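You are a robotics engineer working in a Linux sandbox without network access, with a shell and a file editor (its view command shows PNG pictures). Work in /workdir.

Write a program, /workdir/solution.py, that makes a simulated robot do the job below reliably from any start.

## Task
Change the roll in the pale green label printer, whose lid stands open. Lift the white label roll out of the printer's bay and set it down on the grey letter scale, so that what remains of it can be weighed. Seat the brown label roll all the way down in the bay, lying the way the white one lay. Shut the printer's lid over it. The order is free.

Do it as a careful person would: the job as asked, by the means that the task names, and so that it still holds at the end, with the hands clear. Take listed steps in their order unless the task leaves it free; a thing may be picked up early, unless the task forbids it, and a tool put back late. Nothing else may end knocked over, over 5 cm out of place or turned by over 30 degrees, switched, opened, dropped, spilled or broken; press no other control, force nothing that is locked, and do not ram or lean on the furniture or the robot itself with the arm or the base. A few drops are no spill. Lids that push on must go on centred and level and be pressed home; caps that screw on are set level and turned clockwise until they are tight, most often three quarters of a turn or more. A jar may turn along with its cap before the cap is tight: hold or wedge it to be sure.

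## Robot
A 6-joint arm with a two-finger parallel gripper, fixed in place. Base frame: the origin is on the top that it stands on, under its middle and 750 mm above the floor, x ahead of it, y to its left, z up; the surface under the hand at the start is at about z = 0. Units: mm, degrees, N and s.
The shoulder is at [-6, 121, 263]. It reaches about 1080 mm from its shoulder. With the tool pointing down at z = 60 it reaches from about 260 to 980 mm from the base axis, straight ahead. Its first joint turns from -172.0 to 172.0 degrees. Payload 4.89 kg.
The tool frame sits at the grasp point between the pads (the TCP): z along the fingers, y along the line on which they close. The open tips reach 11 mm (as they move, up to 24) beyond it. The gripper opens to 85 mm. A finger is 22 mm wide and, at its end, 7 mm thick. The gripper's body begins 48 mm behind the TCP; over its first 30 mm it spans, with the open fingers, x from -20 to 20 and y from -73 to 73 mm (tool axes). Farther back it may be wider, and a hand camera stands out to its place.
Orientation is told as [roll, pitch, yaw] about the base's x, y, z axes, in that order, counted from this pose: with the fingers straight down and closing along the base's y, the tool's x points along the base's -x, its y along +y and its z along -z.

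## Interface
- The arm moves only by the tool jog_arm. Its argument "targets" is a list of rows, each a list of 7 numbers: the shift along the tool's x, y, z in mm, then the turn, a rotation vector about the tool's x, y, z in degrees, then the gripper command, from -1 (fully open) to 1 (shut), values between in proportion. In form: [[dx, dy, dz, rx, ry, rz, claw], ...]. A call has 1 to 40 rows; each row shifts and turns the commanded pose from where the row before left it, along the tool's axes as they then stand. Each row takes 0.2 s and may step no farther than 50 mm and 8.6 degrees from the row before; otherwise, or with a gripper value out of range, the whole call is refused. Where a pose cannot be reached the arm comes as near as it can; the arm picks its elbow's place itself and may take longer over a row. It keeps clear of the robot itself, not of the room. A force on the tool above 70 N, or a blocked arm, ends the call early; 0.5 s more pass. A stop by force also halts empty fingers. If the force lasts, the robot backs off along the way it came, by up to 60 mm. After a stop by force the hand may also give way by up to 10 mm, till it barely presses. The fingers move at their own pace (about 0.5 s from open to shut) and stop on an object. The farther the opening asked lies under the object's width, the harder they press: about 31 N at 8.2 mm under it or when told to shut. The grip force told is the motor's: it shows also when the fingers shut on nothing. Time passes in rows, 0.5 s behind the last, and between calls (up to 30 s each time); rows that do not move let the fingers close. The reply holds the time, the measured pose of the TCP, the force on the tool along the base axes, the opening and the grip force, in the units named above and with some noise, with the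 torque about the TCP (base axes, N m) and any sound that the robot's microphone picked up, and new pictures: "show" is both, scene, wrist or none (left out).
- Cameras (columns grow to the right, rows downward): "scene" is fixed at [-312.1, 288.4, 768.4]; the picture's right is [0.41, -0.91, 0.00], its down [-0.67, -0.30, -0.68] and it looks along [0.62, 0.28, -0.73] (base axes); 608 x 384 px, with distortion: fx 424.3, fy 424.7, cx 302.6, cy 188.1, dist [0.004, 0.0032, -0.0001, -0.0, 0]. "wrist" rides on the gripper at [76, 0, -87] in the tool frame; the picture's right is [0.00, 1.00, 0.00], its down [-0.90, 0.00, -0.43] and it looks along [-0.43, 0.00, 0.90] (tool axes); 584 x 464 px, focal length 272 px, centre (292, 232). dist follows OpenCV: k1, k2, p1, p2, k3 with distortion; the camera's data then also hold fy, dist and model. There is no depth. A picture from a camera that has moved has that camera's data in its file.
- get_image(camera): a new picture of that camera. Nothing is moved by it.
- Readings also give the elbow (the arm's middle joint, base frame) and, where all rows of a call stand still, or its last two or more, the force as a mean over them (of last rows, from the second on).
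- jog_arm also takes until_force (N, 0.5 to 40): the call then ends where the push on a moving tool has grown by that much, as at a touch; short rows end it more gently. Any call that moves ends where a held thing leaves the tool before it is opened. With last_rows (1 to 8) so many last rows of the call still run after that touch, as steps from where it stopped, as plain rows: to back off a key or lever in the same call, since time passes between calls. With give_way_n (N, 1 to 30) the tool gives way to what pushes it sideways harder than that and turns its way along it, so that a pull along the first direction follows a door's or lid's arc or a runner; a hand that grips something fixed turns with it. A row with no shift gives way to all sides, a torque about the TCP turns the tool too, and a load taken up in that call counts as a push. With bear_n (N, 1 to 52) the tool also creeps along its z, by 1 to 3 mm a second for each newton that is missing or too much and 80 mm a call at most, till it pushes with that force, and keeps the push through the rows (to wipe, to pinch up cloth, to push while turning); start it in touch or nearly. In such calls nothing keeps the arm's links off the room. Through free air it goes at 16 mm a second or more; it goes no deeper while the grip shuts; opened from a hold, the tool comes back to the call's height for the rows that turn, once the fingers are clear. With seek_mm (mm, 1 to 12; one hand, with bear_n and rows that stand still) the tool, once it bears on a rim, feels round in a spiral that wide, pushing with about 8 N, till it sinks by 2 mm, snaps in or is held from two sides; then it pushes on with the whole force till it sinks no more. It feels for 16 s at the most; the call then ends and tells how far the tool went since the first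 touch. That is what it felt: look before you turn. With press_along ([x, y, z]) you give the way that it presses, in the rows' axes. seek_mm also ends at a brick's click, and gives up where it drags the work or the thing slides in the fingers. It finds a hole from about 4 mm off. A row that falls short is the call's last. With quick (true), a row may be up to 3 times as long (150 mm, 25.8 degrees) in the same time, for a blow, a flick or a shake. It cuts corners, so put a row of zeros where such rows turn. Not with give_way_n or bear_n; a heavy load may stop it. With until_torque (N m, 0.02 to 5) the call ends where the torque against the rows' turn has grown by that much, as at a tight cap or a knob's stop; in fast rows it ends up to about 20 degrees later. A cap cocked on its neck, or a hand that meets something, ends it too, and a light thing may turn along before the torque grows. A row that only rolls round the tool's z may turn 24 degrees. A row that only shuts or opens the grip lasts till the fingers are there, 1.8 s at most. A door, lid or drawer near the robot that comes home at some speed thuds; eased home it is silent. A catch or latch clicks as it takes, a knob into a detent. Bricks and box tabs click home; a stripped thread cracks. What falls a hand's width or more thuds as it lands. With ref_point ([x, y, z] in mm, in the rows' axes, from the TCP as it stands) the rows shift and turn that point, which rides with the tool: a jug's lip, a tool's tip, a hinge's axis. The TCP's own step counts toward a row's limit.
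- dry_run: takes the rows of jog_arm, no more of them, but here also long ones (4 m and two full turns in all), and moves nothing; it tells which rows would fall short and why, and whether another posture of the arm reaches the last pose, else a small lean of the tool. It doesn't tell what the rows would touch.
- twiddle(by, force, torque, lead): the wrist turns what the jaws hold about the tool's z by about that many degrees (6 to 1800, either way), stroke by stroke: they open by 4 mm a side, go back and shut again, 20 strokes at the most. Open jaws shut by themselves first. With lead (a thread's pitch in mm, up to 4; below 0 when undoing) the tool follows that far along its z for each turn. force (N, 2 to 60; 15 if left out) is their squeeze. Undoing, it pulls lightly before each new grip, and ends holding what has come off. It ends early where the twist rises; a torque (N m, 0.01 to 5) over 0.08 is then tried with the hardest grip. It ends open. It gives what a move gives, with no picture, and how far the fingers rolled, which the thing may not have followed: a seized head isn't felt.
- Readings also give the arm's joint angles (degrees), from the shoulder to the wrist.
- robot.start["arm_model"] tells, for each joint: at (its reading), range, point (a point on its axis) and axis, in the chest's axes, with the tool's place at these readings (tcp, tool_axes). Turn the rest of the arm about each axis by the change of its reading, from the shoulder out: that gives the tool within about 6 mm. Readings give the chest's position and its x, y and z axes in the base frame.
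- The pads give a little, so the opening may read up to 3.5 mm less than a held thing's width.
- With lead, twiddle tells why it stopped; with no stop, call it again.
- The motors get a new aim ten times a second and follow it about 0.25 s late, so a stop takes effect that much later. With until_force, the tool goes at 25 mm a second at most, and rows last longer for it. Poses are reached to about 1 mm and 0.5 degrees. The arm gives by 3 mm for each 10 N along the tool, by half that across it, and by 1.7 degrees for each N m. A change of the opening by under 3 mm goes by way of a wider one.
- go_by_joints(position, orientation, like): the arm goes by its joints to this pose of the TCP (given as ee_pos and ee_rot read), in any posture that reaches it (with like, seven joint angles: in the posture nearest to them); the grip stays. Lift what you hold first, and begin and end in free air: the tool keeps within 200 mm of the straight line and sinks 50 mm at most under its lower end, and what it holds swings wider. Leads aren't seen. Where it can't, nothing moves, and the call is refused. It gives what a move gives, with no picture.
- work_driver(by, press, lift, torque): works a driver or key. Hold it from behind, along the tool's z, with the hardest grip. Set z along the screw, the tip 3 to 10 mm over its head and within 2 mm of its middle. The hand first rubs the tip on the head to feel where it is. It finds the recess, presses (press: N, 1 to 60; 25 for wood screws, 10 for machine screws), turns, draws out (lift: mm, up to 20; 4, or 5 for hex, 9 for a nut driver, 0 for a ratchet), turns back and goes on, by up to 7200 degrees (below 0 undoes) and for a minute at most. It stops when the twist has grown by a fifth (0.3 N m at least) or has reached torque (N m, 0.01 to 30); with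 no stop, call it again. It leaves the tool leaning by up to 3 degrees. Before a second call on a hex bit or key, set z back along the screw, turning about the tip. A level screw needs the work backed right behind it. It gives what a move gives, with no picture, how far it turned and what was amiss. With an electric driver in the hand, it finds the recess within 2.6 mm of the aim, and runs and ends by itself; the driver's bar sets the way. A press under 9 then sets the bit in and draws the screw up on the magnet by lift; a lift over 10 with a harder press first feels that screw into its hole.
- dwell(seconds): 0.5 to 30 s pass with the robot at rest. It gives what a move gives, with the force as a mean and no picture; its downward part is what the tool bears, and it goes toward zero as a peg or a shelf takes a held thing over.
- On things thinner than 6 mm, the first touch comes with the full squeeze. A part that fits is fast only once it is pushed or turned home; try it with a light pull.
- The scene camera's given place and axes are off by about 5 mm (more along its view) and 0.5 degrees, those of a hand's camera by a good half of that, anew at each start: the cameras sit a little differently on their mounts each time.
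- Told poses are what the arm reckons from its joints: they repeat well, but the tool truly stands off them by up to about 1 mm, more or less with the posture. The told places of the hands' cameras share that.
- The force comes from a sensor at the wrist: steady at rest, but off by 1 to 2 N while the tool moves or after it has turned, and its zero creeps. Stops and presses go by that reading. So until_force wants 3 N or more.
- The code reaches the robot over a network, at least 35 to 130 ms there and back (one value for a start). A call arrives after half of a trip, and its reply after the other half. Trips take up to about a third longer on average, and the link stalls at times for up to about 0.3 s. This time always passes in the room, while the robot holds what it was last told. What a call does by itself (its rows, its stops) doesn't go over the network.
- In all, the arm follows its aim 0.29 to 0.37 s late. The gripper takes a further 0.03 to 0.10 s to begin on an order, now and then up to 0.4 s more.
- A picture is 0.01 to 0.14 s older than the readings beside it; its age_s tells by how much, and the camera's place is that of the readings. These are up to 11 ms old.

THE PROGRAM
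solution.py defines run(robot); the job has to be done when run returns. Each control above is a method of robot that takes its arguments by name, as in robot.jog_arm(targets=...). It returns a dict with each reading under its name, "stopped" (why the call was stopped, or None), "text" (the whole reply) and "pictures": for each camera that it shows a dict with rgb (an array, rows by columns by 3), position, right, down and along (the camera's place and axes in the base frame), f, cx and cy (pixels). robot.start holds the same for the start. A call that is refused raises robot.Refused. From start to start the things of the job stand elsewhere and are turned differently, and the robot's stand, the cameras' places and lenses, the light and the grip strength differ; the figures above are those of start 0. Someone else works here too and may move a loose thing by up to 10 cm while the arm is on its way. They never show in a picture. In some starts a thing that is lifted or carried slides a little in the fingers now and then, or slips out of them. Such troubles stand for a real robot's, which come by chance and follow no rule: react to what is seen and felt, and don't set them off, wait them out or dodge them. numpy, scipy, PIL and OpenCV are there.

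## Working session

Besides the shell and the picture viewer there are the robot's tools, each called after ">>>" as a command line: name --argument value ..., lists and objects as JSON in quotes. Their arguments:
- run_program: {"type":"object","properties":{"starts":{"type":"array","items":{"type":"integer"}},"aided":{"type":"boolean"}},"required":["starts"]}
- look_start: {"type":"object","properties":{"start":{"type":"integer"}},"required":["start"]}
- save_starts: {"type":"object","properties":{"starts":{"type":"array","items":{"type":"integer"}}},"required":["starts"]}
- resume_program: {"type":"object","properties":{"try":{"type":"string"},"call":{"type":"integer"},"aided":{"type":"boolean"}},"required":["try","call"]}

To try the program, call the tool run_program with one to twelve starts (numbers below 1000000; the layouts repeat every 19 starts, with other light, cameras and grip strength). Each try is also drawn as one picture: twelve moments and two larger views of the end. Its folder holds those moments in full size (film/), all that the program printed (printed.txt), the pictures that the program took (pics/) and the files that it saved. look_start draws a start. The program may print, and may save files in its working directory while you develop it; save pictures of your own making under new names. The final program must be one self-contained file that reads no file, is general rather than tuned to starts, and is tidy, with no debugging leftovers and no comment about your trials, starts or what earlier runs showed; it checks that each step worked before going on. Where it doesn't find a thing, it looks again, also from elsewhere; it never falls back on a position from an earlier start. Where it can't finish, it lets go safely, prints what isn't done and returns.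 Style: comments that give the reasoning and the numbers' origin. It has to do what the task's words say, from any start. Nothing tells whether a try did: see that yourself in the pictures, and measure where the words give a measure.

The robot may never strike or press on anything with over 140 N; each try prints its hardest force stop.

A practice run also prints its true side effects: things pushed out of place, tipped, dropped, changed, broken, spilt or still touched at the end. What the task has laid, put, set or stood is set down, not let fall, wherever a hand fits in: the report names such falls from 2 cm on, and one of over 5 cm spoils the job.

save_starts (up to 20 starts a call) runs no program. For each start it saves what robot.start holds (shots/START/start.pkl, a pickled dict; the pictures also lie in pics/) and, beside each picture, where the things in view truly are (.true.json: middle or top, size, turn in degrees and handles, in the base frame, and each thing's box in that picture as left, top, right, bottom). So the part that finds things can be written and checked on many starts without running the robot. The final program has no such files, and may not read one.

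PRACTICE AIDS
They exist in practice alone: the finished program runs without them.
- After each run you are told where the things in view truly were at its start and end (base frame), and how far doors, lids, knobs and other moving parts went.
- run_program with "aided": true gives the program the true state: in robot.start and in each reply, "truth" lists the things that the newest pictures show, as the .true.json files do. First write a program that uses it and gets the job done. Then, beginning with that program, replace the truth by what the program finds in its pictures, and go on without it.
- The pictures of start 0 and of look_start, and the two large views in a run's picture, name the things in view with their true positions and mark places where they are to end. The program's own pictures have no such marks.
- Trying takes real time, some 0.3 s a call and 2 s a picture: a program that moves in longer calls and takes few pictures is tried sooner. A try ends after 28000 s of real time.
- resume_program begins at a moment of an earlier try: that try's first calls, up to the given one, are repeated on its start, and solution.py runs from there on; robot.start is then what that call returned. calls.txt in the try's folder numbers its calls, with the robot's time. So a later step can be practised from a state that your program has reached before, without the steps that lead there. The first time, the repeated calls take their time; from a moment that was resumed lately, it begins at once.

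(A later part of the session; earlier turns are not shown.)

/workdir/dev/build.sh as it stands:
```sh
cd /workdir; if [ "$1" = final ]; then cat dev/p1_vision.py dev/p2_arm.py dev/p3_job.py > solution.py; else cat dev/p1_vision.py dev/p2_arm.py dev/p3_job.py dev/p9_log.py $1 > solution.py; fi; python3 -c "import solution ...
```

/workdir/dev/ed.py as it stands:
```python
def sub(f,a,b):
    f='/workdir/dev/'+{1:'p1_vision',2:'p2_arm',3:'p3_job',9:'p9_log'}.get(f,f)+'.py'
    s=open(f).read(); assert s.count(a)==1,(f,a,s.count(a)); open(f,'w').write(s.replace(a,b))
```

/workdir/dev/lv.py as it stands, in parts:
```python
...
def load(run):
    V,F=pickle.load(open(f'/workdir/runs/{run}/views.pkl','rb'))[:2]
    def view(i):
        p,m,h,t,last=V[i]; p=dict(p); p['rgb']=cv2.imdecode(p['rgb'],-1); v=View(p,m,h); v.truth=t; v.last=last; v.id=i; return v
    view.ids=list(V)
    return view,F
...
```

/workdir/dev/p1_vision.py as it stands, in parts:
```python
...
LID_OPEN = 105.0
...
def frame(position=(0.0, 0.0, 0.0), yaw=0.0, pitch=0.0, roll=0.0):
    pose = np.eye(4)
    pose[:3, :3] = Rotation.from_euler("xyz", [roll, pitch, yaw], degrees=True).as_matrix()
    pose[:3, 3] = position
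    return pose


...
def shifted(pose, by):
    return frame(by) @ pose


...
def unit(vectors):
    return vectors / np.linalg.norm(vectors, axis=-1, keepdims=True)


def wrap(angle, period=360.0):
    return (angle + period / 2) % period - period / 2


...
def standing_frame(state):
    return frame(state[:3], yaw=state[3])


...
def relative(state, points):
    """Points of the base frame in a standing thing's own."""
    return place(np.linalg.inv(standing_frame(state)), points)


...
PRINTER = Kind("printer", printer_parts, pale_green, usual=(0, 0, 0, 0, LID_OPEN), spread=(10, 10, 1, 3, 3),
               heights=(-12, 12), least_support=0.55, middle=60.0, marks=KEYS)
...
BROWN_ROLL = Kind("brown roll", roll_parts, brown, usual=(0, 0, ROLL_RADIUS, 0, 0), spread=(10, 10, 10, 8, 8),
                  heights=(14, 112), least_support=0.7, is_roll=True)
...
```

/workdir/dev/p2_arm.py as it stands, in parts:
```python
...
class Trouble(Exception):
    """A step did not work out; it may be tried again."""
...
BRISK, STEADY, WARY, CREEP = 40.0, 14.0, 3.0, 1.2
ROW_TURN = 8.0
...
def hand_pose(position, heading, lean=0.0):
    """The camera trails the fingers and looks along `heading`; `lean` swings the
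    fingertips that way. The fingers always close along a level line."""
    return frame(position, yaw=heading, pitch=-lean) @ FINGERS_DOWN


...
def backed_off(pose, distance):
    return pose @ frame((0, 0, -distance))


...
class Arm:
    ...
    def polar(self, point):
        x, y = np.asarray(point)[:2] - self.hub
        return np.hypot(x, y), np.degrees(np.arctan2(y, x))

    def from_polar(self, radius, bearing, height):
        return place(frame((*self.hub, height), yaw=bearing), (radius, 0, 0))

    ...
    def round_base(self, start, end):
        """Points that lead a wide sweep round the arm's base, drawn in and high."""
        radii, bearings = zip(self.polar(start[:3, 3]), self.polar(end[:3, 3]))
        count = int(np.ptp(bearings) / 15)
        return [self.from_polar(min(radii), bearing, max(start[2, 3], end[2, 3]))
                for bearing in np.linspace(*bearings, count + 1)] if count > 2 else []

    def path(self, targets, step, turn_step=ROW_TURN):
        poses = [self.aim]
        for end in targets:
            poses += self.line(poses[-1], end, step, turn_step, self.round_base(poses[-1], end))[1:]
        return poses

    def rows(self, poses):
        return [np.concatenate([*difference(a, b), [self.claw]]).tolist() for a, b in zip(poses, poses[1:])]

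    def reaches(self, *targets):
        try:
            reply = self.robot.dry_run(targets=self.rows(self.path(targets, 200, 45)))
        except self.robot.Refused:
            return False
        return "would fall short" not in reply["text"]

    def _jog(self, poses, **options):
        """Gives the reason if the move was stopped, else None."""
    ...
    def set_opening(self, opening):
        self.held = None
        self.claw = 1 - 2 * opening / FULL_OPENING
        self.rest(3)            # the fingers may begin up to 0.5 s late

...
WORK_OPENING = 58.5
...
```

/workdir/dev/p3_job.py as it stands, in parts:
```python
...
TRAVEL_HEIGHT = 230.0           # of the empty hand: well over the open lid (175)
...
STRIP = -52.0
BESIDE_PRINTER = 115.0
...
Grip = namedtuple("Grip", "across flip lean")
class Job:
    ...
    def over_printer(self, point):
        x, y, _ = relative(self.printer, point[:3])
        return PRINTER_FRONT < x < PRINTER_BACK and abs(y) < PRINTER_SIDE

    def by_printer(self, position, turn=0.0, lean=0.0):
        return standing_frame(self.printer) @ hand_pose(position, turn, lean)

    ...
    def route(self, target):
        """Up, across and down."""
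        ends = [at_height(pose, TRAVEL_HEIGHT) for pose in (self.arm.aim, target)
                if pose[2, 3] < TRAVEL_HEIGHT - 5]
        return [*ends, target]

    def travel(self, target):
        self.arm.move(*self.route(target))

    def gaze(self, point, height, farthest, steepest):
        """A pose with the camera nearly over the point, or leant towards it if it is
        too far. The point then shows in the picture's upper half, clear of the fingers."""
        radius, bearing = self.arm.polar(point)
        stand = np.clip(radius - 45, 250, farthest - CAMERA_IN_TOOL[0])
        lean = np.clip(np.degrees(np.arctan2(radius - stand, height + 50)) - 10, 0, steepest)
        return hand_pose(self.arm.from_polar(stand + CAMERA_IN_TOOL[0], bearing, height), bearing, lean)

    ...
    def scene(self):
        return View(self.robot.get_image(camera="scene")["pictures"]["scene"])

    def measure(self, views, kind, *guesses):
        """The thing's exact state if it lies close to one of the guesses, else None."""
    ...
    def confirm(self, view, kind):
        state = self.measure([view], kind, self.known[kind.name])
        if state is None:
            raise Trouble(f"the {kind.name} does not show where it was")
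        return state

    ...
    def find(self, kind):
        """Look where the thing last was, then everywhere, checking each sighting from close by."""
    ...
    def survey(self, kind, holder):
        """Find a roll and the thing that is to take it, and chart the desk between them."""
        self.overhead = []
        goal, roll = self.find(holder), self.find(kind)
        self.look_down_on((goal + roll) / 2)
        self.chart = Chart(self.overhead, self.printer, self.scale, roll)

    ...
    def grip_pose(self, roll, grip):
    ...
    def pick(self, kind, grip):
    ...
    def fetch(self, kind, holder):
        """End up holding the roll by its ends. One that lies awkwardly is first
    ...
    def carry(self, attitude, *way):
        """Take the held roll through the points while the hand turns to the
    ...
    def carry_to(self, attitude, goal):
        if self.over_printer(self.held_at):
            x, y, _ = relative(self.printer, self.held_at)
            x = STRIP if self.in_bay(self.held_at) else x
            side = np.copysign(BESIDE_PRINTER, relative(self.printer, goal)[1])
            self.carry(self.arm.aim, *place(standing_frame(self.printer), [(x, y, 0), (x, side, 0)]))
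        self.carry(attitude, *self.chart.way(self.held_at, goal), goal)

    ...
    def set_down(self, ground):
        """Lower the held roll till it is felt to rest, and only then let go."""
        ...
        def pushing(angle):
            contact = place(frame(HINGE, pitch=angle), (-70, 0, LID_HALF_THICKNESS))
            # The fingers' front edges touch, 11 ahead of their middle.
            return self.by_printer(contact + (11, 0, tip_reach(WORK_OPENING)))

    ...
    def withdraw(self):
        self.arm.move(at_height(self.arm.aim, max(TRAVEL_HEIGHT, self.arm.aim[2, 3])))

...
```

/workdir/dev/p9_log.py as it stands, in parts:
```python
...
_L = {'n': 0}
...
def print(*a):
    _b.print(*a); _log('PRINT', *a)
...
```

```bash
cd /workdir/runs/029_start1006 && awk '/does not show where/{f=1} f' log.txt | cut -c1-520 | head -120
```

```text
PRINT the brown roll does not show where it was
76 move<withdraw<attempt t 138.9 [-41, -320, 231] [5.8, -10.1, -78.7] F [-0.5, 4.3, -1.2] w 59.2 0.1  
77 move<travel<look_down_on t 143.1 [1, 31, 230] [0.3, -0.1, 42.6] F [0.2, -0.3, 0.5] w 59.2 0.1  
78 rest<set_opening<look_down_on t 144.6 [1, 31, 230] [0.3, -0.2, 42.5] F [0.0, -0.8, 0.9] w 85.1 0.0  
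79 rest<look<look_down_on t 145.5 [1, 31, 230] [0.3, -0.2, 42.5] F [0.0, -0.4, 1.0] w 85.1 0.1  
  FIT recognise<inspect<find [26] printer ok [507.1, 411.7, -0.5, 315.7, 105.3] sup [1.0, 1.0] 1.0 [[541.0, 378.0, 73.0], 105.0]
80 move<travel<look_down_on t 149.0 [51, -288, 231] [-0.1, -0.4, 39.2] F [0.4, -0.2, 0.1] w 85.1 0.1  
81 rest<look<look_down_on t 149.9 [50, -288, 231] [-0.2, -0.1, 39.2] F [0.6, 0.1, 0.1] w 85.1 0.0  
82 move<travel<look_down_on t 151.3 [-39, -278, 231] [-0.1, 0.2, 39.2] F [0.9, -0.6, 0.1] w 85.1 0.1  
83 rest<look<look_down_on t 152.2 [-39, -278, 231] [0.1, 0.2, 39.2] F [0.9, -0.3, 0.3] w 85.1 0.0  
  FIT inspect<find<survey [27, 28] brown roll ok [222.5, 126.0, 27.9, -6.8, 2.4] sup [0.0, 0.87, 0.47, 0.87, 0.58] 0.87 [[222.0, 126.0, 24.0], 83.0, [-8.0, 57.0]]
84 move<travel<look_down_on t 155.1 [1, -170, 231] [0.0, 0.1, 41.4] F [0.7, -0.5, 0.2] w 85.1 0.0  
85 rest<look<look_down_on t 156.1 [1, -170, 231] [0.0, 0.0, 41.4] F [0.5, -0.4, 0.3] w 85.1 0.0  
86 dry would fall short: row 3 (row 3: the arm would meet the robot's body; short by 173.0 mm and 0.0 degrees; another posture of the arm reaches the last pose)
   reaches False [223. 126.  57.] -7 0
87 dry would fall short: row 3 (row 3: the arm would meet the robot's body; short by 55.0 mm and 0.0 degrees; no clear posture reaches the last pose from here; it does with the tool turned by [-15.0, 2.0, 3.0] degrees about the base axes)
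   reaches False [228. 125.  57.] -7 10
88 dry would fall short: row 2, 3 (row 2: the arm would meet the robot's body; short by 36.0 mm and 3.0 degrees; no clear posture reaches the last pose from here; it does with the tool turned by [-15.0, 2.0, -3.0] degrees about the base axes)
   reaches False [217. 127.  57.] -7 10
89 dry would fall short: row 4 (row 4: the arm would meet the robot's body; short by 108.0 mm and 0.0 degrees; another posture of the arm reaches the last pose)
   reaches False [223. 126.  57.] 173 0
   reaches True [233. 125.  56.] -7 20
  GRIP Grip(across=False, flip=0, lean=-20) rel [  -3.9 -403.2   28.3] 37.5 2.4
91 move<travel<pick t 160.7 [23, -383, 122] [-0.2, 20.2, -6.9] F [0.4, 1.7, 0.8] w 85.1 0.1  
92 rest<set_opening<pick t 162.2 [23, -383, 123] [-0.2, 20.0, -6.9] F [0.7, 2.1, 0.5] w 59.2 0.0  
93 rest<look<pick t 163.2 [23, -383, 123] [-0.2, 20.0, -6.9] F [0.3, 1.8, 0.5] w 59.2 0.0  
  FIT confirm<pick<fetch [30] brown roll ok [221.8, 126.5, 26.2, -6.6, 0.2] sup [1.0] 1.0 [[222.0, 126.0, 24.0], 83.0, [-8.0, 57.0]]
94 move<pick<fetch t 164.4 [16, -386, 102] [-0.2, 20.0, -6.9] F [-0.6, 1.3, 0.9] w 59.2 0.1  
95 feel<pick<fetch t 168.6 [4, -396, 55] [-0.2, 20.0, -6.9] F [0.6, 0.9, -0.1] w 59.2 0.0  
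96 rest<set_opening<take_hold t 170.1 [4, -396, 55] [0.2, 19.8, -6.7] F [1.1, 0.9, 0.6] w 51.8 30.1  
97 move<pick<fetch t 171.4 [3, -396, 69] [0.3, 19.8, -6.7] F [0.2, 1.1, -1.3] w 51.8 29.9  
98 move<carry<carry_to t 173.7 [-22, -376, 85] [0.0, 17.8, -28.9] F [-0.1, 0.7, -0.8] w 51.8 29.2  
TEXT time_s: 173.7
ee_pos: [228.7, 158.5, 84.7]
ee_rot: [0.0, 17.8, -28.9]
ft_force: [-0.1, 0.7, -0.8]
moment: [-0.11, -0.06, 0.03]
width: 51.8
finger_force: 29.2
joint angles: [-2.8, -8.6, 0.0, 158.9, 134.2, 82.3, 25.1]
elbow: [-3.0, 9.9, 682.9]
out of reach, approached as far as the arm can: row 7 (row 7: the arm would meet the robot's body; short by 7.0 mm and 5.0 degrees)
joints allow a turn about the tool's z of: [150.0, -200.0]
chest position: [-0.2, 0.2, 263.0]
chest axes: [[1.0, 0.0, 0.0], [0.0, 1.0, 0.0], [0.0, 0.0, 1.0]] [[ -0.72   0.7   -0.   389.99]
 [  0.7    0.72  -0.   365.71]
 [ -0.    -0.    -1.    85.84]
 [  0.     0.     0.     1.  ]]
PRINT a pose was out of reach
   reaches True [314. 245.  52.] -29 20
100 move<carry<carry_to t 177.6 [-21, -254, 84] [-0.2, 19.7, -29.3] F [-0.7, 1.1, -0.7] w 51.8 29.5  
101 feel<set_down<put_aside t 179.9 [-21, -255, 61] [-0.2, 19.7, -29.3] F [0.1, -0.9, -0.2] w 51.8 30.3  
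102 feel<set_down<put_aside t 181.9 [-22, -255, 55] [-0.2, 19.7, -29.3] F [0.6, 0.7, -0.4] w 51.8 30.0  stopped in row 7: the force on the tool changed by
103 rest<set_opening<let_go t 183.4 [-22, -255, 55] [-0.2, 19.7, -29.1] F [0.2, 0.7, -0.7] w 59.2 0.1  
104 move<let_go<set_down t 185.3 [-13, -252, 78] [-0.2, 19.7, -29.1] F [-0.5, 1.0, -1.6] w 59.2 0.0  
105 move<withdraw<attempt t 187.0 [39, -238, 231] [-0.1, 19.6, -29.1] F [0.3, 1.0, -1.4] w 59.2 0.0  
106 move<travel<look_down_on t 190.3 [1, 31, 231] [0.0, -0.1, 42.5] F [1.5, -2.0, -0.6] w 59.2 0.1  
107 rest<set_opening<look_down_on t 191.8 [1, 31, 231] [0.0, -0.1, 43.0] F [0.8, -2.2, -0.7] w 85.1 0.1  
108 rest<look<look_down_on t 192.8 [2, 31, 231] [0.0, -0.1, 43.0] F [1.0, -2.2, -0.4] w 85.1 0.0  
  FIT recognise<inspect<find [31] printer ok [507.5, 411.6, -0.4, 315.7, 105.3] sup [1.0, 1.0] 1.0 [[541.0, 378.0, 73.0], 105.0]
109 move<travel<look_down_on t 196.3 [12, -227, 230] [0.0, -0.2, 45.5] F [1.3, -1.6, -1.5] w 85.1 0.0  
110 rest<look<look_down_on t 197.2 [13, -227, 230] [0.0, -0.1, 45.5] F [1.5, -1.7, -1.3] w 85.1 0.2  
111 move<travel<look_down_on t 198.7 [-77, -228, 231] [-0.2, -0.1, 45.5] F [2.5, -2.2, -0.9] w 85.1 0.0  
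112 rest<look<look_down_on t 199.6 [-77, -228, 231] [0.0, -0.1, 45.5] F [1.9, -2.5, -0.6] w 85.1 0.0  
  FIT inspect<find<survey [32, 33] brown roll ok [303.6, 252.8, 24.4, -28.7, 5.8] sup [0.97, 0.96, 0.81, 0.97, 0.97] 0.97 [[303.0, 250.0, 24.0], 61.0, [-8.0, 56.0]]
113 move<travel<look_down_on t 202.9 [-16, -97, 230] [0.1, 0.3, 44.0] F [0.9, -2.2, -1.0] w 85.1 0.1  
114 rest<look<look_down_on t 203.9 [-17, -97, 230] [0.0, 0.1, 44.0] F [0.6, -1.9, -0.6] w 85.1 0.1  
   reaches True [302. 250.  54.] -29 6
  GRIP Grip(across=False, flip=0, lean=0) rel [ -34.8 -256.1   24.9] 15.7 5.8
116 move<travel<pick t 208.2 [-33, -266, 124] [5.6, 0.2, -28.7] F [0.0, 0.7, -0.1] w 85.1 0.0  
117 rest<set_opening<pick t 209.7 [-33, -266, 124] [5.7, 0.1, -28.7] F [0.2, 0.6, -1.5] w 59.2 0.0  
118 rest<look<pick t 210.6 [-33, -266, 124] [5.7, 0.1, -28.7] F [0.4, 0.8, -1.5] w 59.2 0.0  
  FIT confirm<pick<fetch [35] brown roll ok [301.9, 250.9, 26.1, -29.0, -0.3] sup [1.07] 1.07 [[303.0, 250.0, 24.0], 61.0, [-8.0, 56.0]]
119 move<pick<fetch t 211.9 [-35, -259, 106] [0.1, 0.0, -28.7] F [0.6, 0.2, -1.1] w 59.2 0.0  
120 feel<pick<fetch t 216.0 [-35, -258, 57] [0.2, 0.1, -29.2] F [0.3, -0.1, 0.6] w 59.2 0.1  
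121 rest<set_opening<take_hold t 217.5 [-35, -258, 57] [0.2, 0.1, -29.2] F [0.5, -0.1, 0.1] w 51.8 29.9  
122 move<pick<fetch t 218.9 [-35, -258, 70] [0.2, 0.0, -29.2] F [-1.0, 0.5, -2.1] w 51.8 30.2  
123 move<carry<carry_to t 223.5 [-53, -115, 87] [0.0, -0.1, -44.2] F [-0.6, 0.8, -0.8] w 51.8 30.2  
124 rest<look<look_at_held_roll t 224.4 [-53, -115, 87] [0.0, -0.1, -44.2] F [-0.8, 0.9, -0.7] w 51.8 30.1  
  FIT confirm<look_at_held_roll<_h [36] printer ok [507.0, 412.9, -0.1, 315.6, 105.3] sup [1.0] 1.0 [[541.0, 378.0, 73.0], 105.0]
  HELD [-0.2  0.  31.3] [389.9 366.   55. ] [[390.0, 365.0, 54.0], 46.0, [22.0, 86.0]]
125 move<carry<seat_brown_roll t 230.4 [0, 0, 123] [-0.1, -0.1, -44.2] F [-0.6, 1.1, -0.8] w 51.8 30.0  
126 rest<look<look_at_held_roll t 231.3 [0, 0, 123] [0.0, -0.1, -44.2] F [-0.9, 0.8, -0.9] w 51.8 29.6  
  FIT confirm<look_at_held_roll<_h [37] printer ok [507.7, 411.4, -0.3, 315.7, 105.3] sup [0.99] 0.99 [[541.0, 378.0, 73.0], 105.0]
  HELD [-0.4  0.  31.5] [507.2 412.6  91.5] [[508.0, 412.0, 91.0], 46.0, [58.0, 123.0]]
127 move<lower_into_forks<seat_brown_roll t 233.2 [0, 0, 113] [-0.1, -0.1, -44.2] F [-0.7, 0.8, -1.0] w 51.8 29.9  
128 feel<lower_into_forks<seat_brown_roll t 235.9 [0, 0, 86] [0.0, -0.1, -44.2] F [0.1, -0.1, -0.5] w 51.8 29.6  
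129 feel<lower_into_forks<seat_brown_roll t 240.2 [0, 0, 67] [0.0, -0.1, -44.2] F [0.5, -0.4, 0.1] w 51.8 29.6  stopped in row 18: the force on the tool changed b
130 rest<set_opening<let_go t 241.5 [0, 0, 67] [0.0, -0.1, -44.2] F [0.6, -0.3, -0.4] w 59.2 0.0  
131 move<let_go<seat_brown_roll t 243.2 [0, 0, 92] [0.0, -0.1, -44.2] F [0.6, 0.9, -0.7] w 59.2 0.1  
132 move<seat_brown_roll<attempt t 244.7 [-1, 0, 137] [0.0, -0.1, -44.2] F [-0.1, 0.6, 0.2] w 59.2 0.0  
133 rest<look<seat_brown_roll t 245.7 [-1, 0, 137] [0.0, -0.1, -44.2] F [-0.1, 0.0, 0.0] w 59.2 0.1  
  FIT confirm<seat_brown_roll<attempt [38] printer ok [507.8, 411.7, -0.2, 315.8, 123.8] sup [0.99] 0.99 [[541.0, 379.0, 73.0], 105.0]
  FIT confirm<seat_brown_roll<attempt [38] brown roll ok [508.2, 411.4, 35.5, 315.7, -0.2] sup [1.0] 1.0 [[509.0, 411.0, 34.0], 45.0, [0.0, 67.0]]
134 move<withdraw<attempt t 247.3 [-1, 0, 230] [0.0, -0.1, -44.2] F [0.0, 0.5, -0.7] w 59.2 0.0  
135 move<travel<look_down_on t 250.2 [2, 31, 230] [0.0, 0.0, 42.4] F [0.8, -3.3, -0.1] w 59.2 0.0  
136 rest<set_opening<look_down_on t 251.7 [2, 31, 230] [0.0, 0.0, 42.3] F [1.1, -3.4, 0.2] w 85.1 0.0  
137 rest<look<look_down_on t 252.6 [2, 31, 230] [0.0, 0.0, 42.3] F [1.2, -3.4, 0.4] w 85.1 0.1  
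  FIT recognise<inspect<find [39] printer ok [507.5, 411.7, -0.5, 315.6, 125.4] sup [1.0, 1.0] 1.0 [[541.0, 379.0, 73.0], 105.0]
138 rest<set_opening<shut_lid t 255.0 [2, 31, 231] [0.0, 0.0, 42.3] F [1.2, -3.1, 0.0] w 59.2 0.1  
139 move<travel<shut_lid t 258.4 [121, 0, 187] [0.1, 0.4, -44.4] F [0.2, 0.5, 0.8] w 59.2 0.0  
140 feel<shut_lid<attempt t 267.1 [-9, 0, 110] [0.2, -0.1, -44.4] F [0.0, -0.3, -0.3] w 59.2 0.1  
141 feel<shut_lid<attempt t 268.2 [-11, 0, 104] [0.2, -0.1, -44.4] F [-0.4, 0.4, 0.2] w 59.2 0.1  
142 feel<shut_lid<attempt t 273.4 [-12, 0, 95] [0.0, 0.0, -44.3] F [0.1, 0.0, 0.8] w 58.9 0.1  stopped in row 22: the force on the tool changed b
143 move<travel<look_down_on t 277.1 [1, 31, 230] [0.0, 0.2, 42.5] F [1.2, -3.4, -0.4] w 58.9 0.1  
144 rest<set_opening<look_down_on t 278.6 [2, 31, 230] [0.0, 0.2, 42.5] F [0.6, -4.0, -0.2] w 85.1 0.1  
145 rest<look<look_down_on t 279.5 [2, 31, 230] [0.0, 0.2, 42.5] F [0.8, -3.5, -0.1] w 85.1 0.1  
  FIT recognise<inspect<find [40] printer ok [507.8, 411.7, 0.3, 315.8, -0.3] sup [0.69, 0.69, 0.68] 0.69 [[541.0, 379.0, 73.0], -0.0]
146 move<withdraw<attempt t 281.5 [2, 31, 229] [0.0, 0.2, 42.5] F [1.2, -3.8, 0.0] w 85.1 0.0  
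147 move<travel<look_down_on t 284.0 [283, 186, 230] [0.1, -12.9, 23.9] F [0.1, -2.1, -0.4] w 85.1 0.0  
148 rest<look<look_down_on t 284.9 [283, 186, 230] [0.0, -13.1, 23.9] F [0.8, -2.1, -0.6] w 85.1 0.1  
  FIT recognise<inspect<find [41] scale ok [879.4, 365.2, -0.9, 315.8, 0.0] sup [1.0, 1.0] 1.0 [[893.0, 352.0, 18.0], -135.0]
149 move<travel<look_down_on t 287.0 [340, 163, 230] [0.0, -15.0, 23.1] F [1.0, -2.5, -0.7] w 85.1 0.2  
150 rest<look<look_down_on t 287.9 [340, 164, 230] [-0.1, -14.9, 23.1] F [1.6, -2.9, -0.8] w 85.1 0.1  
151 move<travel<look_down_on t 289.4 [256, 198, 229] [-0.2, -14.9, 23.1] F [1.3, -1.9, -0.4] w 85.1 0.0  
152 rest<look<look_down_on t 290.3 [257, 198, 230] [-0.1, -14.9, 23.1] F [1.1, -2.2, -0.3] w 85.1 0.0  
  FIT inspect<find<white_roll_on_pan [42, 43] white roll ok [897.1, 354.4, 42.1, 23.7, 0.6] sup [1.22, 1.23, 1.24, 1.24, 1.13] 1.24 [[898.0, 353.0, 42.0], -67.0, [18.0, 65.0]]
153 move<withdraw<attempt t 296.0 [257, 198, 230] [-0.1, -14.9, 23.1] F [1.4, -2.5, 0.1] w 85.1 0.1  
154 move<withdraw<attempt t 296.9 [257, 198, 230] [-0.1, -14.9, 23.1] F [1.5, -2.5, 0.1] w 85.1 0.1  
PRINT done: white roll on the scale
```

```bash
cd /workdir && python3 - <<'E'
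import json,glob,numpy as np
r=[]
for f in glob.glob('shots/*/pics/*scene.true.json')+glob.glob('shots/*/*scene.true.json'):
    t=json.load(open(f)); t=t if isinstance(t,list) else t.get('things',t)
    for x in t:
        if x['name']=='kraft label roll': r.append(round(np.hypot(*x['centre'][:2])))
print(sorted(r))
E
cd dev && python3 - <<'E'
from ed import sub
sub(2,'''    def path(self, targets, step, turn_step=ROW_TURN):
        poses = [self.aim]
        for end in targets:
            poses += self.line(poses[-1], end, step, turn_step, self.round_base(poses[-1], end))[1:]
''','''    def path(self, targets, step):
        poses = [self.aim]
        for end in targets:
            poses += self.line(poses[-1], end, step, ROW_TURN, self.round_base(poses[-1], end))[1:]
''')
sub(2,'def line(self, start, end, step, turn_step=ROW_TURN, via=()):','def line(self, start, end, step, turn_step, via):')
sub(2,'''        try:
            reply = self.robot.dry_run(targets=self.rows(self.path(targets, 200, 45)))
''','''        """Asks about the very rows that a move would send, thinned out to one call's worth."""
        poses = self.path(targets, BRISK)
        kept = np.unique(np.linspace(0, len(poses) - 1, CALL_ROWS + 1).round().astype(int))
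        try:
            reply = self.robot.dry_run(targets=self.rows([poses[index] for index in kept]))
''')
sub(2,'''ROW_TURN = 8.0
''','''ROW_TURN, CALL_ROWS = 8.0, 40
''')
sub(2,'''    def move(self, *targets, step=BRISK):
        poses = self.path(targets, step)
        for first in range(0, len(poses) - 1, 40):
            if self._jog(poses[first:first + 41]):
                raise Trouble(f"a move was {self.reply['stopped']}")
''','''    def _follow(self, poses, **options):
        return any(self._jog(poses[first:first + CALL_ROWS + 1], **options)
                   for first in range(0, len(poses) - 1, CALL_ROWS))

    def move(self, *targets, step=BRISK):
        if self._follow(self.path(targets, step)):
            raise Trouble(f"a move was {self.reply['stopped']}")
''')
sub(2,'''        poses = self.path(targets, step)
        return any(self._jog(poses[first:first + 41], until_force=force) for first in range(0, len(poses) - 1, 40))
''','''        return self._follow(self.path(targets, step), until_force=force)
''')
sub(3,'- 10, 0, steepest)','- 10, -20, steepest)')
sub(3,'''or leant towards it if it is
        too far. The point then''','''or leant towards it if it is too
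        far or near. The point then''')
E
cat > probe_near.py <<'E'


def run(robot):
    import builtins
    job = Job(robot); job.known[PRINTER.name] = np.array([508,411,0,-45,105.])
    f = open('map.txt','w')
    for radius in (160,180,200,220,240,260,280,300):
        p = job.arm.from_polar(radius, 39, 24)
        for aside in (-45,45):
            builtins.print('gaze', radius, aside, job.arm.reaches(*job.route(job.gaze(p, TRAVEL_HEIGHT, 855, 35) @ frame((0, aside, 0)))), file=f)
        job.travel(job.gaze(job.arm.from_polar(440, 39, 24), TRAVEL_HEIGHT, 855, 35))
        for head in range(0,360,30):
            line = ''
            for across in (False, True):
                for lean in range(-60,61,10):
                    roll = np.array([*p, 39+head-90*across, 0])
                    outward = -np.cos(np.radians(head))*lean
                    if outward < -15: line += ' '; continue
                    line += '#' if job.arm.reaches(*job.route(job.grip_pose(roll, Grip(across,0,lean)))) else '.'
                line += '|'
            builtins.print(radius, '%3d'%head, line, file=f, flush=True)
E
cd .. && bash dev/build.sh dev/probe_near.py
```

```text
[310, 310, 310, 311, 311, 311, 333, 333, 333, 346, 346, 346, 358, 358, 358, 358, 366, 366, 366, 367, 367, 367, 378, 378, 378, 383, 383, 383, 401, 401, 401, 422, 422, 422, 422, 422, 422, 422, 422, 443, 443, 443, 459, 459, 459, 460, 460, 460, 498, 498, 498, 517, 517, 517, 538, 538, 538, 557, 557, 557]
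```

>>> run_program --starts '[1006]' --aided true

```text
start 1006: the program ran to its end; ended at 264 s after 1800 calls; force stops 0; side effects: none; picture: runs/030_start1006/film.png
truly, at the start (base frame, mm): white label roll middle [508.0, 411.0, 34.0], turned -135.0 degrees; letter scale pan top [893.0, 352.0, 18.0], turned -135.0 degrees; kraft label roll middle [281.0, 179.0, 24.0], turned 11.0 degrees; roll bay top [508.0, 411.0, 8.0], turned -135.0 degrees; label printer lid middle [549.0, 370.0, 117.0], turned to 105.0 degrees (shut 0.0, open 105.0); print key middle [433.0, 451.0, 70.0], slid to -0.0 (shut 0.0, open 2.0); printer power key middle [469.0, 486.0, 70.0], slid to -0.0 (shut 0.0, open 2.0); label printer middle [471.0, 448.0, 35.0], turned -135.0 degrees; label printer cord middle [580.0, 336.0, 34.0]; label printer plug middle [608.0, 269.0, 22.0], turned -135.0 degrees; bird bookmark middle [380.0, 23.0, 15.0], turned -135.0 degrees; tape dispenser middle [583.0, 145.0, 36.0], turned -49.0 degrees; zebra bookmark middle [326.0, -3.0, 15.0], turned -135.0 degrees; wrapped notebook middle [370.0, -18.0, 8.0], turned -135.0 degrees; metal feather bookmark middle [440.0, -49.0, 16.0], turned -135.0 degrees
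truly, at the end (base frame, mm): white label roll middle [508.0, 411.0, 34.0], turned -135.0 degrees; letter scale pan top [893.0, 352.0, 18.0], turned -135.0 degrees; kraft label roll middle [281.0, 179.0, 24.0], turned 11.0 degrees; roll bay top [508.0, 411.0, 8.0], turned -135.0 degrees; label printer lid middle [549.0, 370.0, 117.0], turned to 105.0 degrees (shut 0.0, open 105.0); print key middle [433.0, 451.0, 70.0], slid to -0.0 (shut 0.0, open 2.0); label printer cord middle [580.0, 336.0, 34.0]; printer power key middle [469.0, 486.0, 70.0], slid to -0.0 (shut 0.0, open 2.0); label printer middle [471.0, 448.0, 35.0], turned -135.0 degrees; label printer plug middle [608.0, 269.0, 22.0], turned -135.0 degrees; tape dispenser middle [583.0, 145.0, 36.0], turned -49.0 degrees; bird bookmark middle [380.0, 23.0, 15.0], turned -135.0 degrees; ink pad middle [718.0, 153.0, 8.0], turned -135.0 degrees; zebra bookmark middle [326.0, -3.0, 15.0], turned -135.0 degrees; wrapped notebook middle [370.0, -18.0, 8.0], turned -135.0 degrees; rubber stamp middle [735.0, 453.0, 39.0], turned -135.0 degrees
truly, parts that move: label printer lid turns from 0 (shut) to 105 (open) degrees: 105 at the start, 105 to 105 on the way, 105 at the end; print key slides from 0 (shut) to 2 (open) mm: -0 at the start, -0 to -0 on the way, -0 at the end; printer power key slides from 0 (shut) to 2 (open) mm: -0 at the start, -0 to -0 on the way, -0 at the end
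```

```bash
cd /workdir && cat runs/030_start1006/map.txt
```

```text
gaze 160 -45 True
gaze 160 45 True
160   0 ####....     |####....     |
160  30 ###.....     |###.....     |
160  60 #........    |#........    |
160  90 .............|.............|
160 120    ..........|   ..........|
160 150      ....###.|     ....###.|
160 180      ....####|     ....####|
160 210      .....###|     .....###|
160 240     ........#|    ........#|
160 270 .............|.............|
160 300 ###......    |###......    |
160 330 ####....     |####....     |
gaze 180 -45 True
gaze 180 45 True
180   0 ####....     |####....     |
180  30 ####....     |####....     |
180  60 ##.......    |##.......    |
180  90 .............|.............|
180 120    ..........|   ..........|
180 150      ....##..|     ....##..|
180 180      ....####|     ....####|
180 210      ....####|     ....####|
180 240     .......##|    .......##|
180 270 .............|.............|
180 300 ####.....    |###......    |
180 330 ####....     |####....     |
gaze 200 -45 True
gaze 200 45 True
200   0 #####...     |#####...     |
200  30 #####...     |#####...     |
200  60 ####.....    |###......    |
200  90 ..........##.|.............|
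200 120    ......##..|   ......##..|
200 150      ...###..|     ...###..|
200 180      ...#####|     ...#####|
200 210      ...#####|     ...#####|
200 240     .....####|    ......###|
200 270 .##..........|.............|
200 300 ####.....    |####.....    |
200 330 #####...     |#####...     |
gaze 220 -45 True
gaze 220 45 True
220   0 #####...     |#####...     |
220  30 #####...     |#####...     |
220  60 #####....    |####.....    |
220  90 #.........##.|..........#..|
220 120    .....#####|   ......####|
220 150      ...#....|     ...#....|
220 180      ...#####|     ...#####|
220 210      ...#####|     ...#####|
220 240     .....####|    .....####|
220 270 .##.........#|..#..........|
220 300 #####....    |####.....    |
220 330 #####...     |#####...     |
gaze 240 -45 True
gaze 240 45 True
240   0 ######..     |######..     |
240  30 ######..     |######..     |
240  60 #####....    |#####....    |
240  90 ###......###.|###.......##.|
240 120    .....#####|   .....#####|
240 150      ..#.....|     ..#.....|
240 180      ..######|     ..######|
240 210      ..######|     ..######|
240 240     ....#####|    ....#####|
240 270 ####......###|###.......###|
240 300 #####....    |#####....    |
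240 330 ######..     |######..     |
gaze 260 -45 True
gaze 260 45 True
260   0 ######..     |######..     |
260  30 ######..     |######..     |
260  60 ######...    |######...    |
260  90 ####....####.|####.....###.|
260 120    ....######|   ....######|
260 150      ........|     ........|
260 180      ..######|     ..######|
260 210      ..######|     ..######|
260 240     ...######|    ...######|
260 270 #####....####|####.....####|
260 300 ######...    |######...    |
260 330 ######..     |######..     |
gaze 280 -45 True
gaze 280 45 True
280   0 #######.     |######..     |
280  30 #######.     |######..     |
280  60 #######..    |######...    |
280  90 ####.########|####.#.######|
280 120    ...#######|   ....######|
280 150      ..#.....|     ..#.....|
280 180      .#######|     ..######|
280 210      .#######|     ..######|
280 240     ..#######|    ...######|
280 270 ########.####|######.#.####|
280 300 #######..    |######...    |
280 330 #######.     |######..     |
gaze 300 -45 True
gaze 300 45 True
300   0 .######.     |.######.     |
300  30 #######.     |#######.     |
300  60 ########.    |#######..    |
300  90 #############|#############|
300 120    ...#######|   ...#######|
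300 150      ........|     ........|
300 180      .######.|     .######.|
300 210      .#######|     .#######|
300 240     .########|    ..#######|
300 270 #############|#############|
300 300 #######..    |#######..    |
300 330 #######.     |#######.     |
```

```bash
cd /workdir/dev && python3 - <<'E'
from ed import sub
sub(3,'''            if self.arm.reaches(*self.route(self.grip_pose(roll, grip))):
                return grip
''','''            pose = self.grip_pose(roll, grip)
            # The close look may still shift the grip by a few mm.
            if self.arm.reaches(*self.route(pose), self.arm.outwards(pose, -8), self.arm.outwards(pose, 4)):
                return grip
''')
sub(2,'''    def first_and_last_joint(self, pose):
''','''    def outwards(self, pose, distance):
        return shifted(pose, (*distance * unit(pose[:2, 3] - self.hub), 0))

    def first_and_last_joint(self, pose):
''')
sub(3,'''        # From 70 back the tips are still over the roll and the bay's rim.
        before = self.known[kind.name]
        self.travel(backed_off(self.grip_pose(before, grip), 70))
''','''        before = self.known[kind.name]
        pose = self.grip_pose(before, grip)
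        self.bad_grips.append(pose)             # till it has proved good
        self.travel(backed_off(pose, 70))       # the tips are still over the roll and the bay's rim
''')
sub(3,'''        pose = self.grip_pose(roll, grip)
        self.bad_grips.append(pose)             # till it has proved good
''','''        pose = self.grip_pose(roll, grip)
''')
sub(3,'''    def carry_to(self, attitude, goal):
        if self.over_printer(self.held_at):
''','''    def carry_to(self, attitude, goal):
        """Get away from the printer or the arm's base first, as there is no room to turn."""
        radius, bearing = self.arm.polar(self.held_at)
        if radius < TURNING_RADIUS:
            self.carry(self.arm.aim, self.arm.from_polar(TURNING_RADIUS, bearing, 0))
        elif self.over_printer(self.held_at):
''')
sub(3,'''SWEEP = 135.0 ''','''TURNING_RADIUS = 315.0          # within 290 of the base's axis the upright hand meets the arm
SWEEP = 135.0 ''')
sub(3,'''    def confirm(self, view, kind):
        state = self.measure([view], kind, self.known[kind.name])
''','''    def confirm(self, view, kind):
        """Measure a thing anew from close by, where too little of the lid shows to tell its angle."""
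        if kind is PRINTER:
            kind = kind._replace(spread=(*kind.spread[:4], 0))
        state = self.measure([view], kind, self.known[kind.name])
''')
sub(3,'''        angle = self.find(PRINTER)[4]
        self.arm.set_opening(WORK_OPENING)
        behind = shifted(pushing(angle), standing_frame(self.printer)[:3, 0] * 20)
''','''        self.find(PRINTER)
        self.arm.set_opening(WORK_OPENING)
        behind = shifted(pushing(LID_OPEN), standing_frame(self.printer)[:3, 0] * 20)
''')
sub(3,'np.arange(angle, 8, -8)','np.arange(LID_OPEN, 8, -8)')
sub(1,'LID_OPEN = 105.0\n','LID_OPEN = 105.0                # against its stop\n')
E
cat > fake4.py <<'E'


# ===== dev only: lay the brown roll near the base, again and again
_cases = [(215, 0, 0), (215, 90, 0), (200, 50, -15), (225, -50, 12), (185, 75, 0), (245, -80, -10), (265, 30, 0), (280, 90, 0)]
_seat0 = Job.seat_brown_roll
def _lay(self, radius, head, db):
    across = abs(head) > 45
    self.survey(BROWN_ROLL, PRINTER)
    roll = self.known[BROWN_ROLL.name]
    _, b = self.arm.polar(roll)
    flip = 0 if abs(wrap(roll[3] + 90 * across - b)) < 90 else 180
    self.pick(BROWN_ROLL, Grip(across, flip, -30))
    b = self.arm.polar(self.printer)[1] + db
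    h = b + (head - 90 * np.sign(head) if across else head)
    att = hand_pose((0, 0, 0), h, -30)
    self.carry(att, self.arm.from_polar(340, b, 0))
    self.carry(att, self.arm.from_polar(radius, b, 0))
    self.set_down(0.0); self.withdraw()
    self.known[BROWN_ROLL.name] = np.array([*self.arm.from_polar(radius + 95, b, 24), 0, 0])
def _seat(self):
    while _cases:
        if self.arm.polar(self.known.get(BROWN_ROLL.name, (500, 0)))[0] > 320 and not _L.get('laid'):
            _lay(self, *_cases[0]); _L['laid'] = True; print('CASE', _cases[0])
        self.fetch(BROWN_ROLL, PRINTER)
        side = np.copysign(BESIDE_PRINTER, relative(self.printer, self.held_at)[1])
        gate = self.by_printer((STRIP, side, 0))
        self.carry_to(gate, gate[:3, 3])
        _cases.pop(0); _L['laid'] = False
        self.carry_to(gate, self.by_printer((STRIP, 2 * side, 0))[:3, 3]); self.set_down(0.0); self.withdraw()
    _seat0(self)
Job.seat_brown_roll = _seat
TRIES = 14
E
cd .. && bash dev/build.sh dev/fake4.py
```

```text
(no output)
```

>>> run_program --starts '[1006,1001]' --aided true

```text
start 1006: the program ran to its end; ended at 1073 s after 590 calls; force stops 0; side effects: none; picture: runs/031_start1006/film.png
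truly, at the start (base frame, mm): white label roll middle [508.0, 411.0, 34.0], turned -135.0 degrees; letter scale pan top [893.0, 352.0, 18.0], turned -135.0 degrees; kraft label roll middle [281.0, 179.0, 24.0], turned 11.0 degrees; roll bay top [508.0, 411.0, 8.0], turned -135.0 degrees; label printer lid middle [549.0, 370.0, 117.0], turned to 105.0 degrees (shut 0.0, open 105.0); print key middle [433.0, 451.0, 70.0], slid to -0.0 (shut 0.0, open 2.0); printer power key middle [469.0, 486.0, 70.0], slid to -0.0 (shut 0.0, open 2.0); label printer middle [471.0, 448.0, 35.0], turned -135.0 degrees; label printer cord middle [580.0, 336.0, 34.0]; label printer plug middle [608.0, 269.0, 22.0], turned -135.0 degrees; bird bookmark middle [380.0, 23.0, 15.0], turned -135.0 degrees; tape dispenser middle [583.0, 145.0, 36.0], turned -49.0 degrees; zebra bookmark middle [326.0, -3.0, 15.0], turned -135.0 degrees; wrapped notebook middle [370.0, -18.0, 8.0], turned -135.0 degrees; metal feather bookmark middle [440.0, -49.0, 16.0], turned -135.0 degrees
truly, at the end (base frame, mm): white label roll middle [898.0, 355.0, 42.0], turned -67.0 degrees; letter scale pan top [893.0, 352.0, 18.0], turned -135.0 degrees; label printer lid middle [509.0, 411.0, 73.0], turned to -0.0 degrees (shut 0.0, open 105.0); letter scale tare button middle [781.0, 386.0, 19.0], slid to -0.0 (shut 0.0, open 2.0); letter scale middle [880.0, 364.0, 9.0], turned -135.0 degrees; rubber stamp middle [735.0, 453.0, 39.0], turned -135.0 degrees; stapler arm middle [844.0, 554.0, 41.0], turned to -0.0 degrees (shut 0.0, open 9.0); ink pad middle [800.0, 235.0, 8.0], turned -135.0 degrees; stapler middle [845.0, 555.0, 16.0], turned -129.0 degrees; label printer plug middle [608.0, 269.0,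 22.0], turned -135.0 degrees; label printer cord middle [580.0, 336.0, 34.0]; ink pad middle [718.0, 153.0, 8.0], turned -135.0 degrees; dial middle [1103.0, 156.0, 198.0], turned to 0.0 degrees (shut 0.0, open 355.0); timer middle [1103.0, 156.0, 167.0], turned -135.0 degrees; trinket dish middle [1029.0, 82.0, 162.0], turned -135.0 degrees; tapes drawer middle [1099.0, 168.0, 100.0], slid to 0.0 (shut 0.0, open 110.0)
truly, parts that move: label printer lid turns from 0 (shut) to 105 (open) degrees: 105 at the start, -0 to 105 on the way, -0 at the end; print key slides from 0 (shut) to 2 (open) mm: -0 at the start, -0 to -0 on the way, -0 at the end; printer power key slides from 0 (shut) to 2 (open) mm: -0 at the start, -0 to -0 on the way, -0 at the end; letter scale tare button slides from 0 (shut) to 2 (open) mm: -0 at the start, -0 to -0 on the way, -0 at the end; stapler arm turns from 0 (shut) to 9 (open) degrees: -0 at the start, -0 to -0 on the way, -0 at the end; key ring turns from -5 (shut) to 110 (open) degrees: -0.1 at the start, -0.1 to -0.1 on the way, -0.1 at the end; pencil case flap turns from 0 (shut) to 110 (open) degrees: -0 at the start, -0 to -0 on the way, -0 at the end; pencil case zip slides from 0 (shut) to 160 (open) mm: -0 at the start, -0 to -0 on the way, -0 at the end
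CASE (215, 0, 0)
CASE (215, 90, 0)
CASE (200, 50, -15)
CASE (225, -50, 12)
CASE (185, 75, 0)
CASE (245, -80, -10)
CASE (265, 30, 0)
CASE (280, 90, 0)
done: white roll on the scale
done: brown roll seated
done: lid shut

start 1001: the program ran to its end; ended at 291 s after 169 calls; force stops 0; side effects: none; picture: runs/031_start1001/film.png
truly, at the start (base frame, mm): white label roll middle [69.0, 650.0, 34.0], turned -90.0 degrees; letter scale pan top [383.0, 880.0, 18.0], turned -90.0 degrees; kraft label roll middle [45.0, 375.0, 24.0], turned 131.0 degrees; roll bay top [69.0, 650.0, 8.0], turned -90.0 degrees; label printer lid middle [127.0, 650.0, 117.0], turned to 105.0 degrees (shut 0.0, open 105.0); print key middle [-12.0, 625.0, 70.0], slid to -0.0 (shut 0.0, open 2.0); printer power key middle [-12.0, 675.0, 70.0], slid to -0.0 (shut 0.0, open 2.0); label printer middle [16.0, 650.0, 35.0], turned -90.0 degrees; label printer cord middle [173.0, 648.0, 34.0]
truly, at the end (base frame, mm): white label roll middle [384.0, 883.0, 42.0], turned -20.0 degrees; letter scale pan top [383.0, 880.0, 18.0], turned -90.0 degrees; kraft label roll middle [63.0, 213.0, 24.0], turned 179.0 degrees; roll bay top [69.0, 650.0, 8.0], turned -90.0 degrees; label printer lid middle [127.0, 650.0, 117.0], turned to 105.0 degrees (shut 0.0, open 105.0); letter scale tare button middle [279.0, 825.0, 19.0], slid to -0.0 (shut 0.0, open 2.0); rubber stamp middle [200.0, 840.0, 39.0], turned -90.0 degrees; letter scale middle [365.0, 880.0, 9.0], turned -90.0 degrees; ink pad middle [400.0, 732.0, 8.0], turned -90.0 degrees; stapler arm middle [205.0, 989.0, 41.0], turned to -0.0 degrees (shut 0.0, open 9.0); stapler middle [205.0, 990.0, 16.0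], turned -84.0 degrees; label printer plug middle [240.0, 620.0, 22.0], turned -90.0 degrees; label printer cord middle [173.0, 648.0, 34.0]; ink pad middle [400.0, 616.0, 8.0], turned -90.0 degrees; glue stick middle [535.0, 620.0, 49.0], turned -90.0 degrees; trinket dish middle [670.0, 785.0, 162.0], turned -90.0 degrees
truly, parts that move: label printer lid turns from 0 (shut) to 105 (open) degrees: 105 at the start, 105 to 105 on the way, 105 at the end; print key slides from 0 (shut) to 2 (open) mm: -0 at the start, -0 to -0 on the way, -0 at the end; printer power key slides from 0 (shut) to 2 (open) mm: -0 at the start, -0 to -0 on the way, -0 at the end; letter scale tare button slides from 0 (shut) to 2 (open) mm: -0 at the start, -0 to -0 on the way, -0 at the end; stapler arm turns from 0 (shut) to 9 (open) degrees: -0 at the start, -0 to -0 on the way, -0 at the end; tapes drawer slides from 0 (shut) to 110 (open) mm: 0 at the start, 0 to 0 on the way, 0 at the end; erasers drawer slides from 0 (shut) to 110 (open) mm: 0 at the start, 0 to 0 on the way, 0 at the end; clips drawer slides from 0 (shut) to 110 (open) mm: 0 at the start, 0 to 0 on the way, 0 at the end
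CASE (215, 0, 0)
a pose was out of reach
a pose was out of reach
a pose was out of reach
a pose was out of reach
a pose was out of reach
a pose was out of reach
a pose was out of reach
a pose was out of reach
a pose was out of reach
a pose was out of reach
a pose was out of reach
a pose was out of reach
a pose was out of reach
a pose was out of reach
done: white roll on the scale
NOT done: brown roll seated
NOT done: lid shut
```

```bash
cd /workdir/runs/031_start1001 && awk '/CASE/{f=1} f' log.txt | cut -c1-320 | head -24; cd /workdir; python3 - <<'E'
import pickle,numpy as np
for s in range(19):
    st=pickle.load(open(f'shots/{s}/start.pkl','rb'))
    print(s, np.round(st['arm_model']['point'][0],1), np.round(st['arm_model']['point'][1],1), st['ee_pos'], np.round(st['pictures']['scene']['position']))
E
```

```text
PRINT CASE (215, 0, 0)
77 move<travel<look_down_on t 144.3 [1, 31, 231] [0.2, 1.0, 89.3] F [0.2, 0.9, -0.5] w 58.8 0.0  
78 rest<set_opening<look_down_on t 145.7 [1, 31, 231] [0.2, 0.9, 89.3] F [0.1, 0.4, -0.4] w 84.8 0.1  
79 rest<look<look_down_on t 146.6 [1, 31, 231] [0.2, 0.9, 89.3] F [0.4, 0.4, -0.8] w 84.8 0.0  
  FIT recognise<inspect<find [23] printer ok [68.7, 651.0, -0.5, 0.4, 105.5] sup [1.0, 1.0] 1.0 [[115.0, 650.0, 73.0], 105.0]
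80 move<travel<look_down_on t 150.3 [38, -310, 230] [0.0, 0.6, 89.3] F [-0.1, 0.4, -0.7] w 84.8 0.1  
81 rest<look<look_down_on t 151.2 [38, -310, 230] [0.0, 0.9, 89.3] F [0.3, 0.7, -0.5] w 84.8 0.1  
82 move<travel<look_down_on t 152.1 [33, -310, 230] [-0.1, 0.9, 89.3] F [0.3, 0.3, -0.8] w 84.8 0.1  
PRINT a pose was out of reach
83 move<withdraw<attempt t 153.0 [33, -310, 230] [0.0, 0.8, 89.3] F [0.3, 0.6, -0.8] w 84.8 0.2  
84 move<travel<look_down_on t 155.4 [1, 31, 231] [-0.1, 1.1, 89.3] F [0.5, 0.4, -0.7] w 84.8 0.1  
85 rest<look<look_down_on t 156.2 [1, 31, 231] [0.0, 0.9, 89.3] F [0.1, 0.2, -0.4] w 84.8 0.1  
  FIT recognise<inspect<find [25] printer ok [68.6, 650.9, -0.6, 0.5, 105.5] sup [1.0, 1.0] 1.0 [[115.0, 650.0, 73.0], 105.0]
86 move<travel<look_down_on t 159.9 [38, -311, 230] [0.0, 0.6, 89.3] F [0.1, 0.4, -0.4] w 84.8 0.0  
87 rest<look<look_down_on t 160.8 [38, -311, 230] [0.0, 0.9, 89.3] F [0.3, 0.8, -0.4] w 84.8 0.0  
88 move<travel<look_down_on t 161.7 [32, -310, 230] [-0.1, 0.9, 89.3] F [0.5, 0.2, -0.6] w 84.8 0.0  
PRINT a pose was out of reach
89 move<withdraw<attempt t 162.5 [32, -310, 230] [0.0, 0.8, 89.3] F [0.7, 0.5, -0.7] w 84.8 0.1  
90 move<travel<look_down_on t 165.0 [1, 32, 231] [-0.1, 1.1, 89.3] F [0.1, 0.4, -0.9] w 84.8 0.1  
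91 rest<look<look_down_on t 165.8 [2, 31, 231] [-0.1, 0.8, 89.3] F [-0.1, 0.2, -0.1] w 84.8 0.1  
  FIT recognise<inspect<find [27] printer ok [69.0, 651.0, -0.3, 0.5, 105.4] sup [0.98, 0.98] 0.98 [[115.0, 650.0, 73.0], 105.0]
92 move<travel<look_down_on t 169.2 [37, -310, 229] [0.0, 0.6, 88.8] F [0.4, 0.8, -0.2] w 84.8 0.0  
93 rest<look<look_down_on t 170.0 [37, -310, 229] [0.0, 0.8, 88.8] F [0.1, 0.4, -0.5] w 84.8 0.1  
94 move<travel<look_down_on t 170.9 [30, -310, 229] [-0.1, 0.9, 88.8] F [0.4, 0.5, -0.5] w 84.8 0.0  
0 [60.  0.  0.] [ -6.4 121.    0. ] [446.6, 365.0, 324.6] [-312.  288.  768.]
1 [60.  0.  0.] [ 59.2 138.    0. ] [435.6, 136.1, 347.9] [816. 890. 782.]
2 [60.  0.  0.] [-40.3  94.8   0. ] [321.6, 471.6, 298.2] [-403.  972.  664.]
3 [60.  0.  0.] [-73.5  34.8   0. ] [45.0, 473.1, 401.0] [-196. 1022.  796.]
4 [60.  0.  0.] [142.7 110.5   0. ] [597.4, -235.7, 334.4] [1287.  143.  828.]
5 [60.  0.  0.] [ 71.1 137.6   0. ] [581.3, 92.5, 387.8] [720. 872. 911.]
6 [60.  0.  0.] [ 93.4 133.9   0. ] [517.0, 24.2, 399.0] [779. 821. 857.]
7 [60.  0.  0.] [-47.8  86.1   0. ] [315.7, 534.2, 403.1] [-335. 1330. 1103.]
8 [60.  0.  0.] [164.5  90.2   0. ] [397.3, -186.8, 388.4] [942. 336. 912.]
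9 [60.  0.  0.] [111.3 128.1   0. ] [581.8, -64.5, 397.1] [340. 446. 686.]
10 [60.  0.  0.] [ 72.5 137.4   0. ] [497.1, 94.6, 384.6] [805. 703. 872.]
11 [60.  0.  0.] [-63.7  61.2   0. ] [118.8, 420.7, 350.5] [ 604. 1229.  606.]
12 [60.  0.  0.] [-77.3 -14.3   0. ] [-123.2, 460.5, 397.2] [ -51. 1198.  924.]
13 [60.  0.  0.] [-71.3 -42.4   0. ] [-243.6, 504.9, 362.0] [ 755. -126.  923.]
14 [60.  0.  0.] [  3.2 125.8   0. ] [488.8, 340.7, 323.1] [1113.  447.  778.]
15 [60.  0.  0.] [ 58.7 138.    0. ] [624.8, 139.7, 366.2] [1299. -589.  759.]
16 [60.  0.  0.] [-74.2 -32.    0. ] [-179.2, 425.3, 356.1] [-396.  597.  903.]
17 [60.  0.  0.] [-54.   77.8   0. ] [225.4, 479.8, 311.1] [968. 885. 734.]
18 [60.  0.  0.] [ 28.7 134.4   0. ] [472.6, 233.6, 327.0] [ 44. 459. 865.]
```

```bash
cd /workdir && cat > dev/probe_near.py <<'E'


def run(robot):
    import builtins
    job = Job(robot); job.known[PRINTER.name] = np.array([69,650,0,0,105.])
    f = open('map.txt','w'); P = lambda *a: builtins.print(*a, file=f, flush=True)
    P(robot.start['text'])
    P(robot.dry_run(targets=[[0,30,0,0,0,0,-1]]*3)['text'])
    P(robot.dry_run(targets=[[0,5,0,0,0,0,-1]]*18)['text'])
    r = robot.jog_arm(targets=[[0,30,0,0,0,0,-1]]*3); P(r['text'])
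    job.arm.reply = r; job.arm.aim = job.arm.pose
    for bearing in (120, 105, 90, 75, 60, 30, 0, -30):
        job.travel(job.gaze(job.arm.from_polar(480, bearing, 24), TRAVEL_HEIGHT, 855, 35))
        for h in (230, 130, 55):
            for lean in (0, -10, -20):
                P(bearing, h, '%3d' % lean, ''.join('#' if job.arm.reaches(hand_pose(job.arm.from_polar(radius+100, bearing, h), bearing, lean), hand_pose(job.arm.from_polar(radius, bearing, h), bearing, lean)) else '.' for radius in range(200, 400, 10)))
E
bash dev/build.sh dev/probe_near.py
```

```text
(no output)
```

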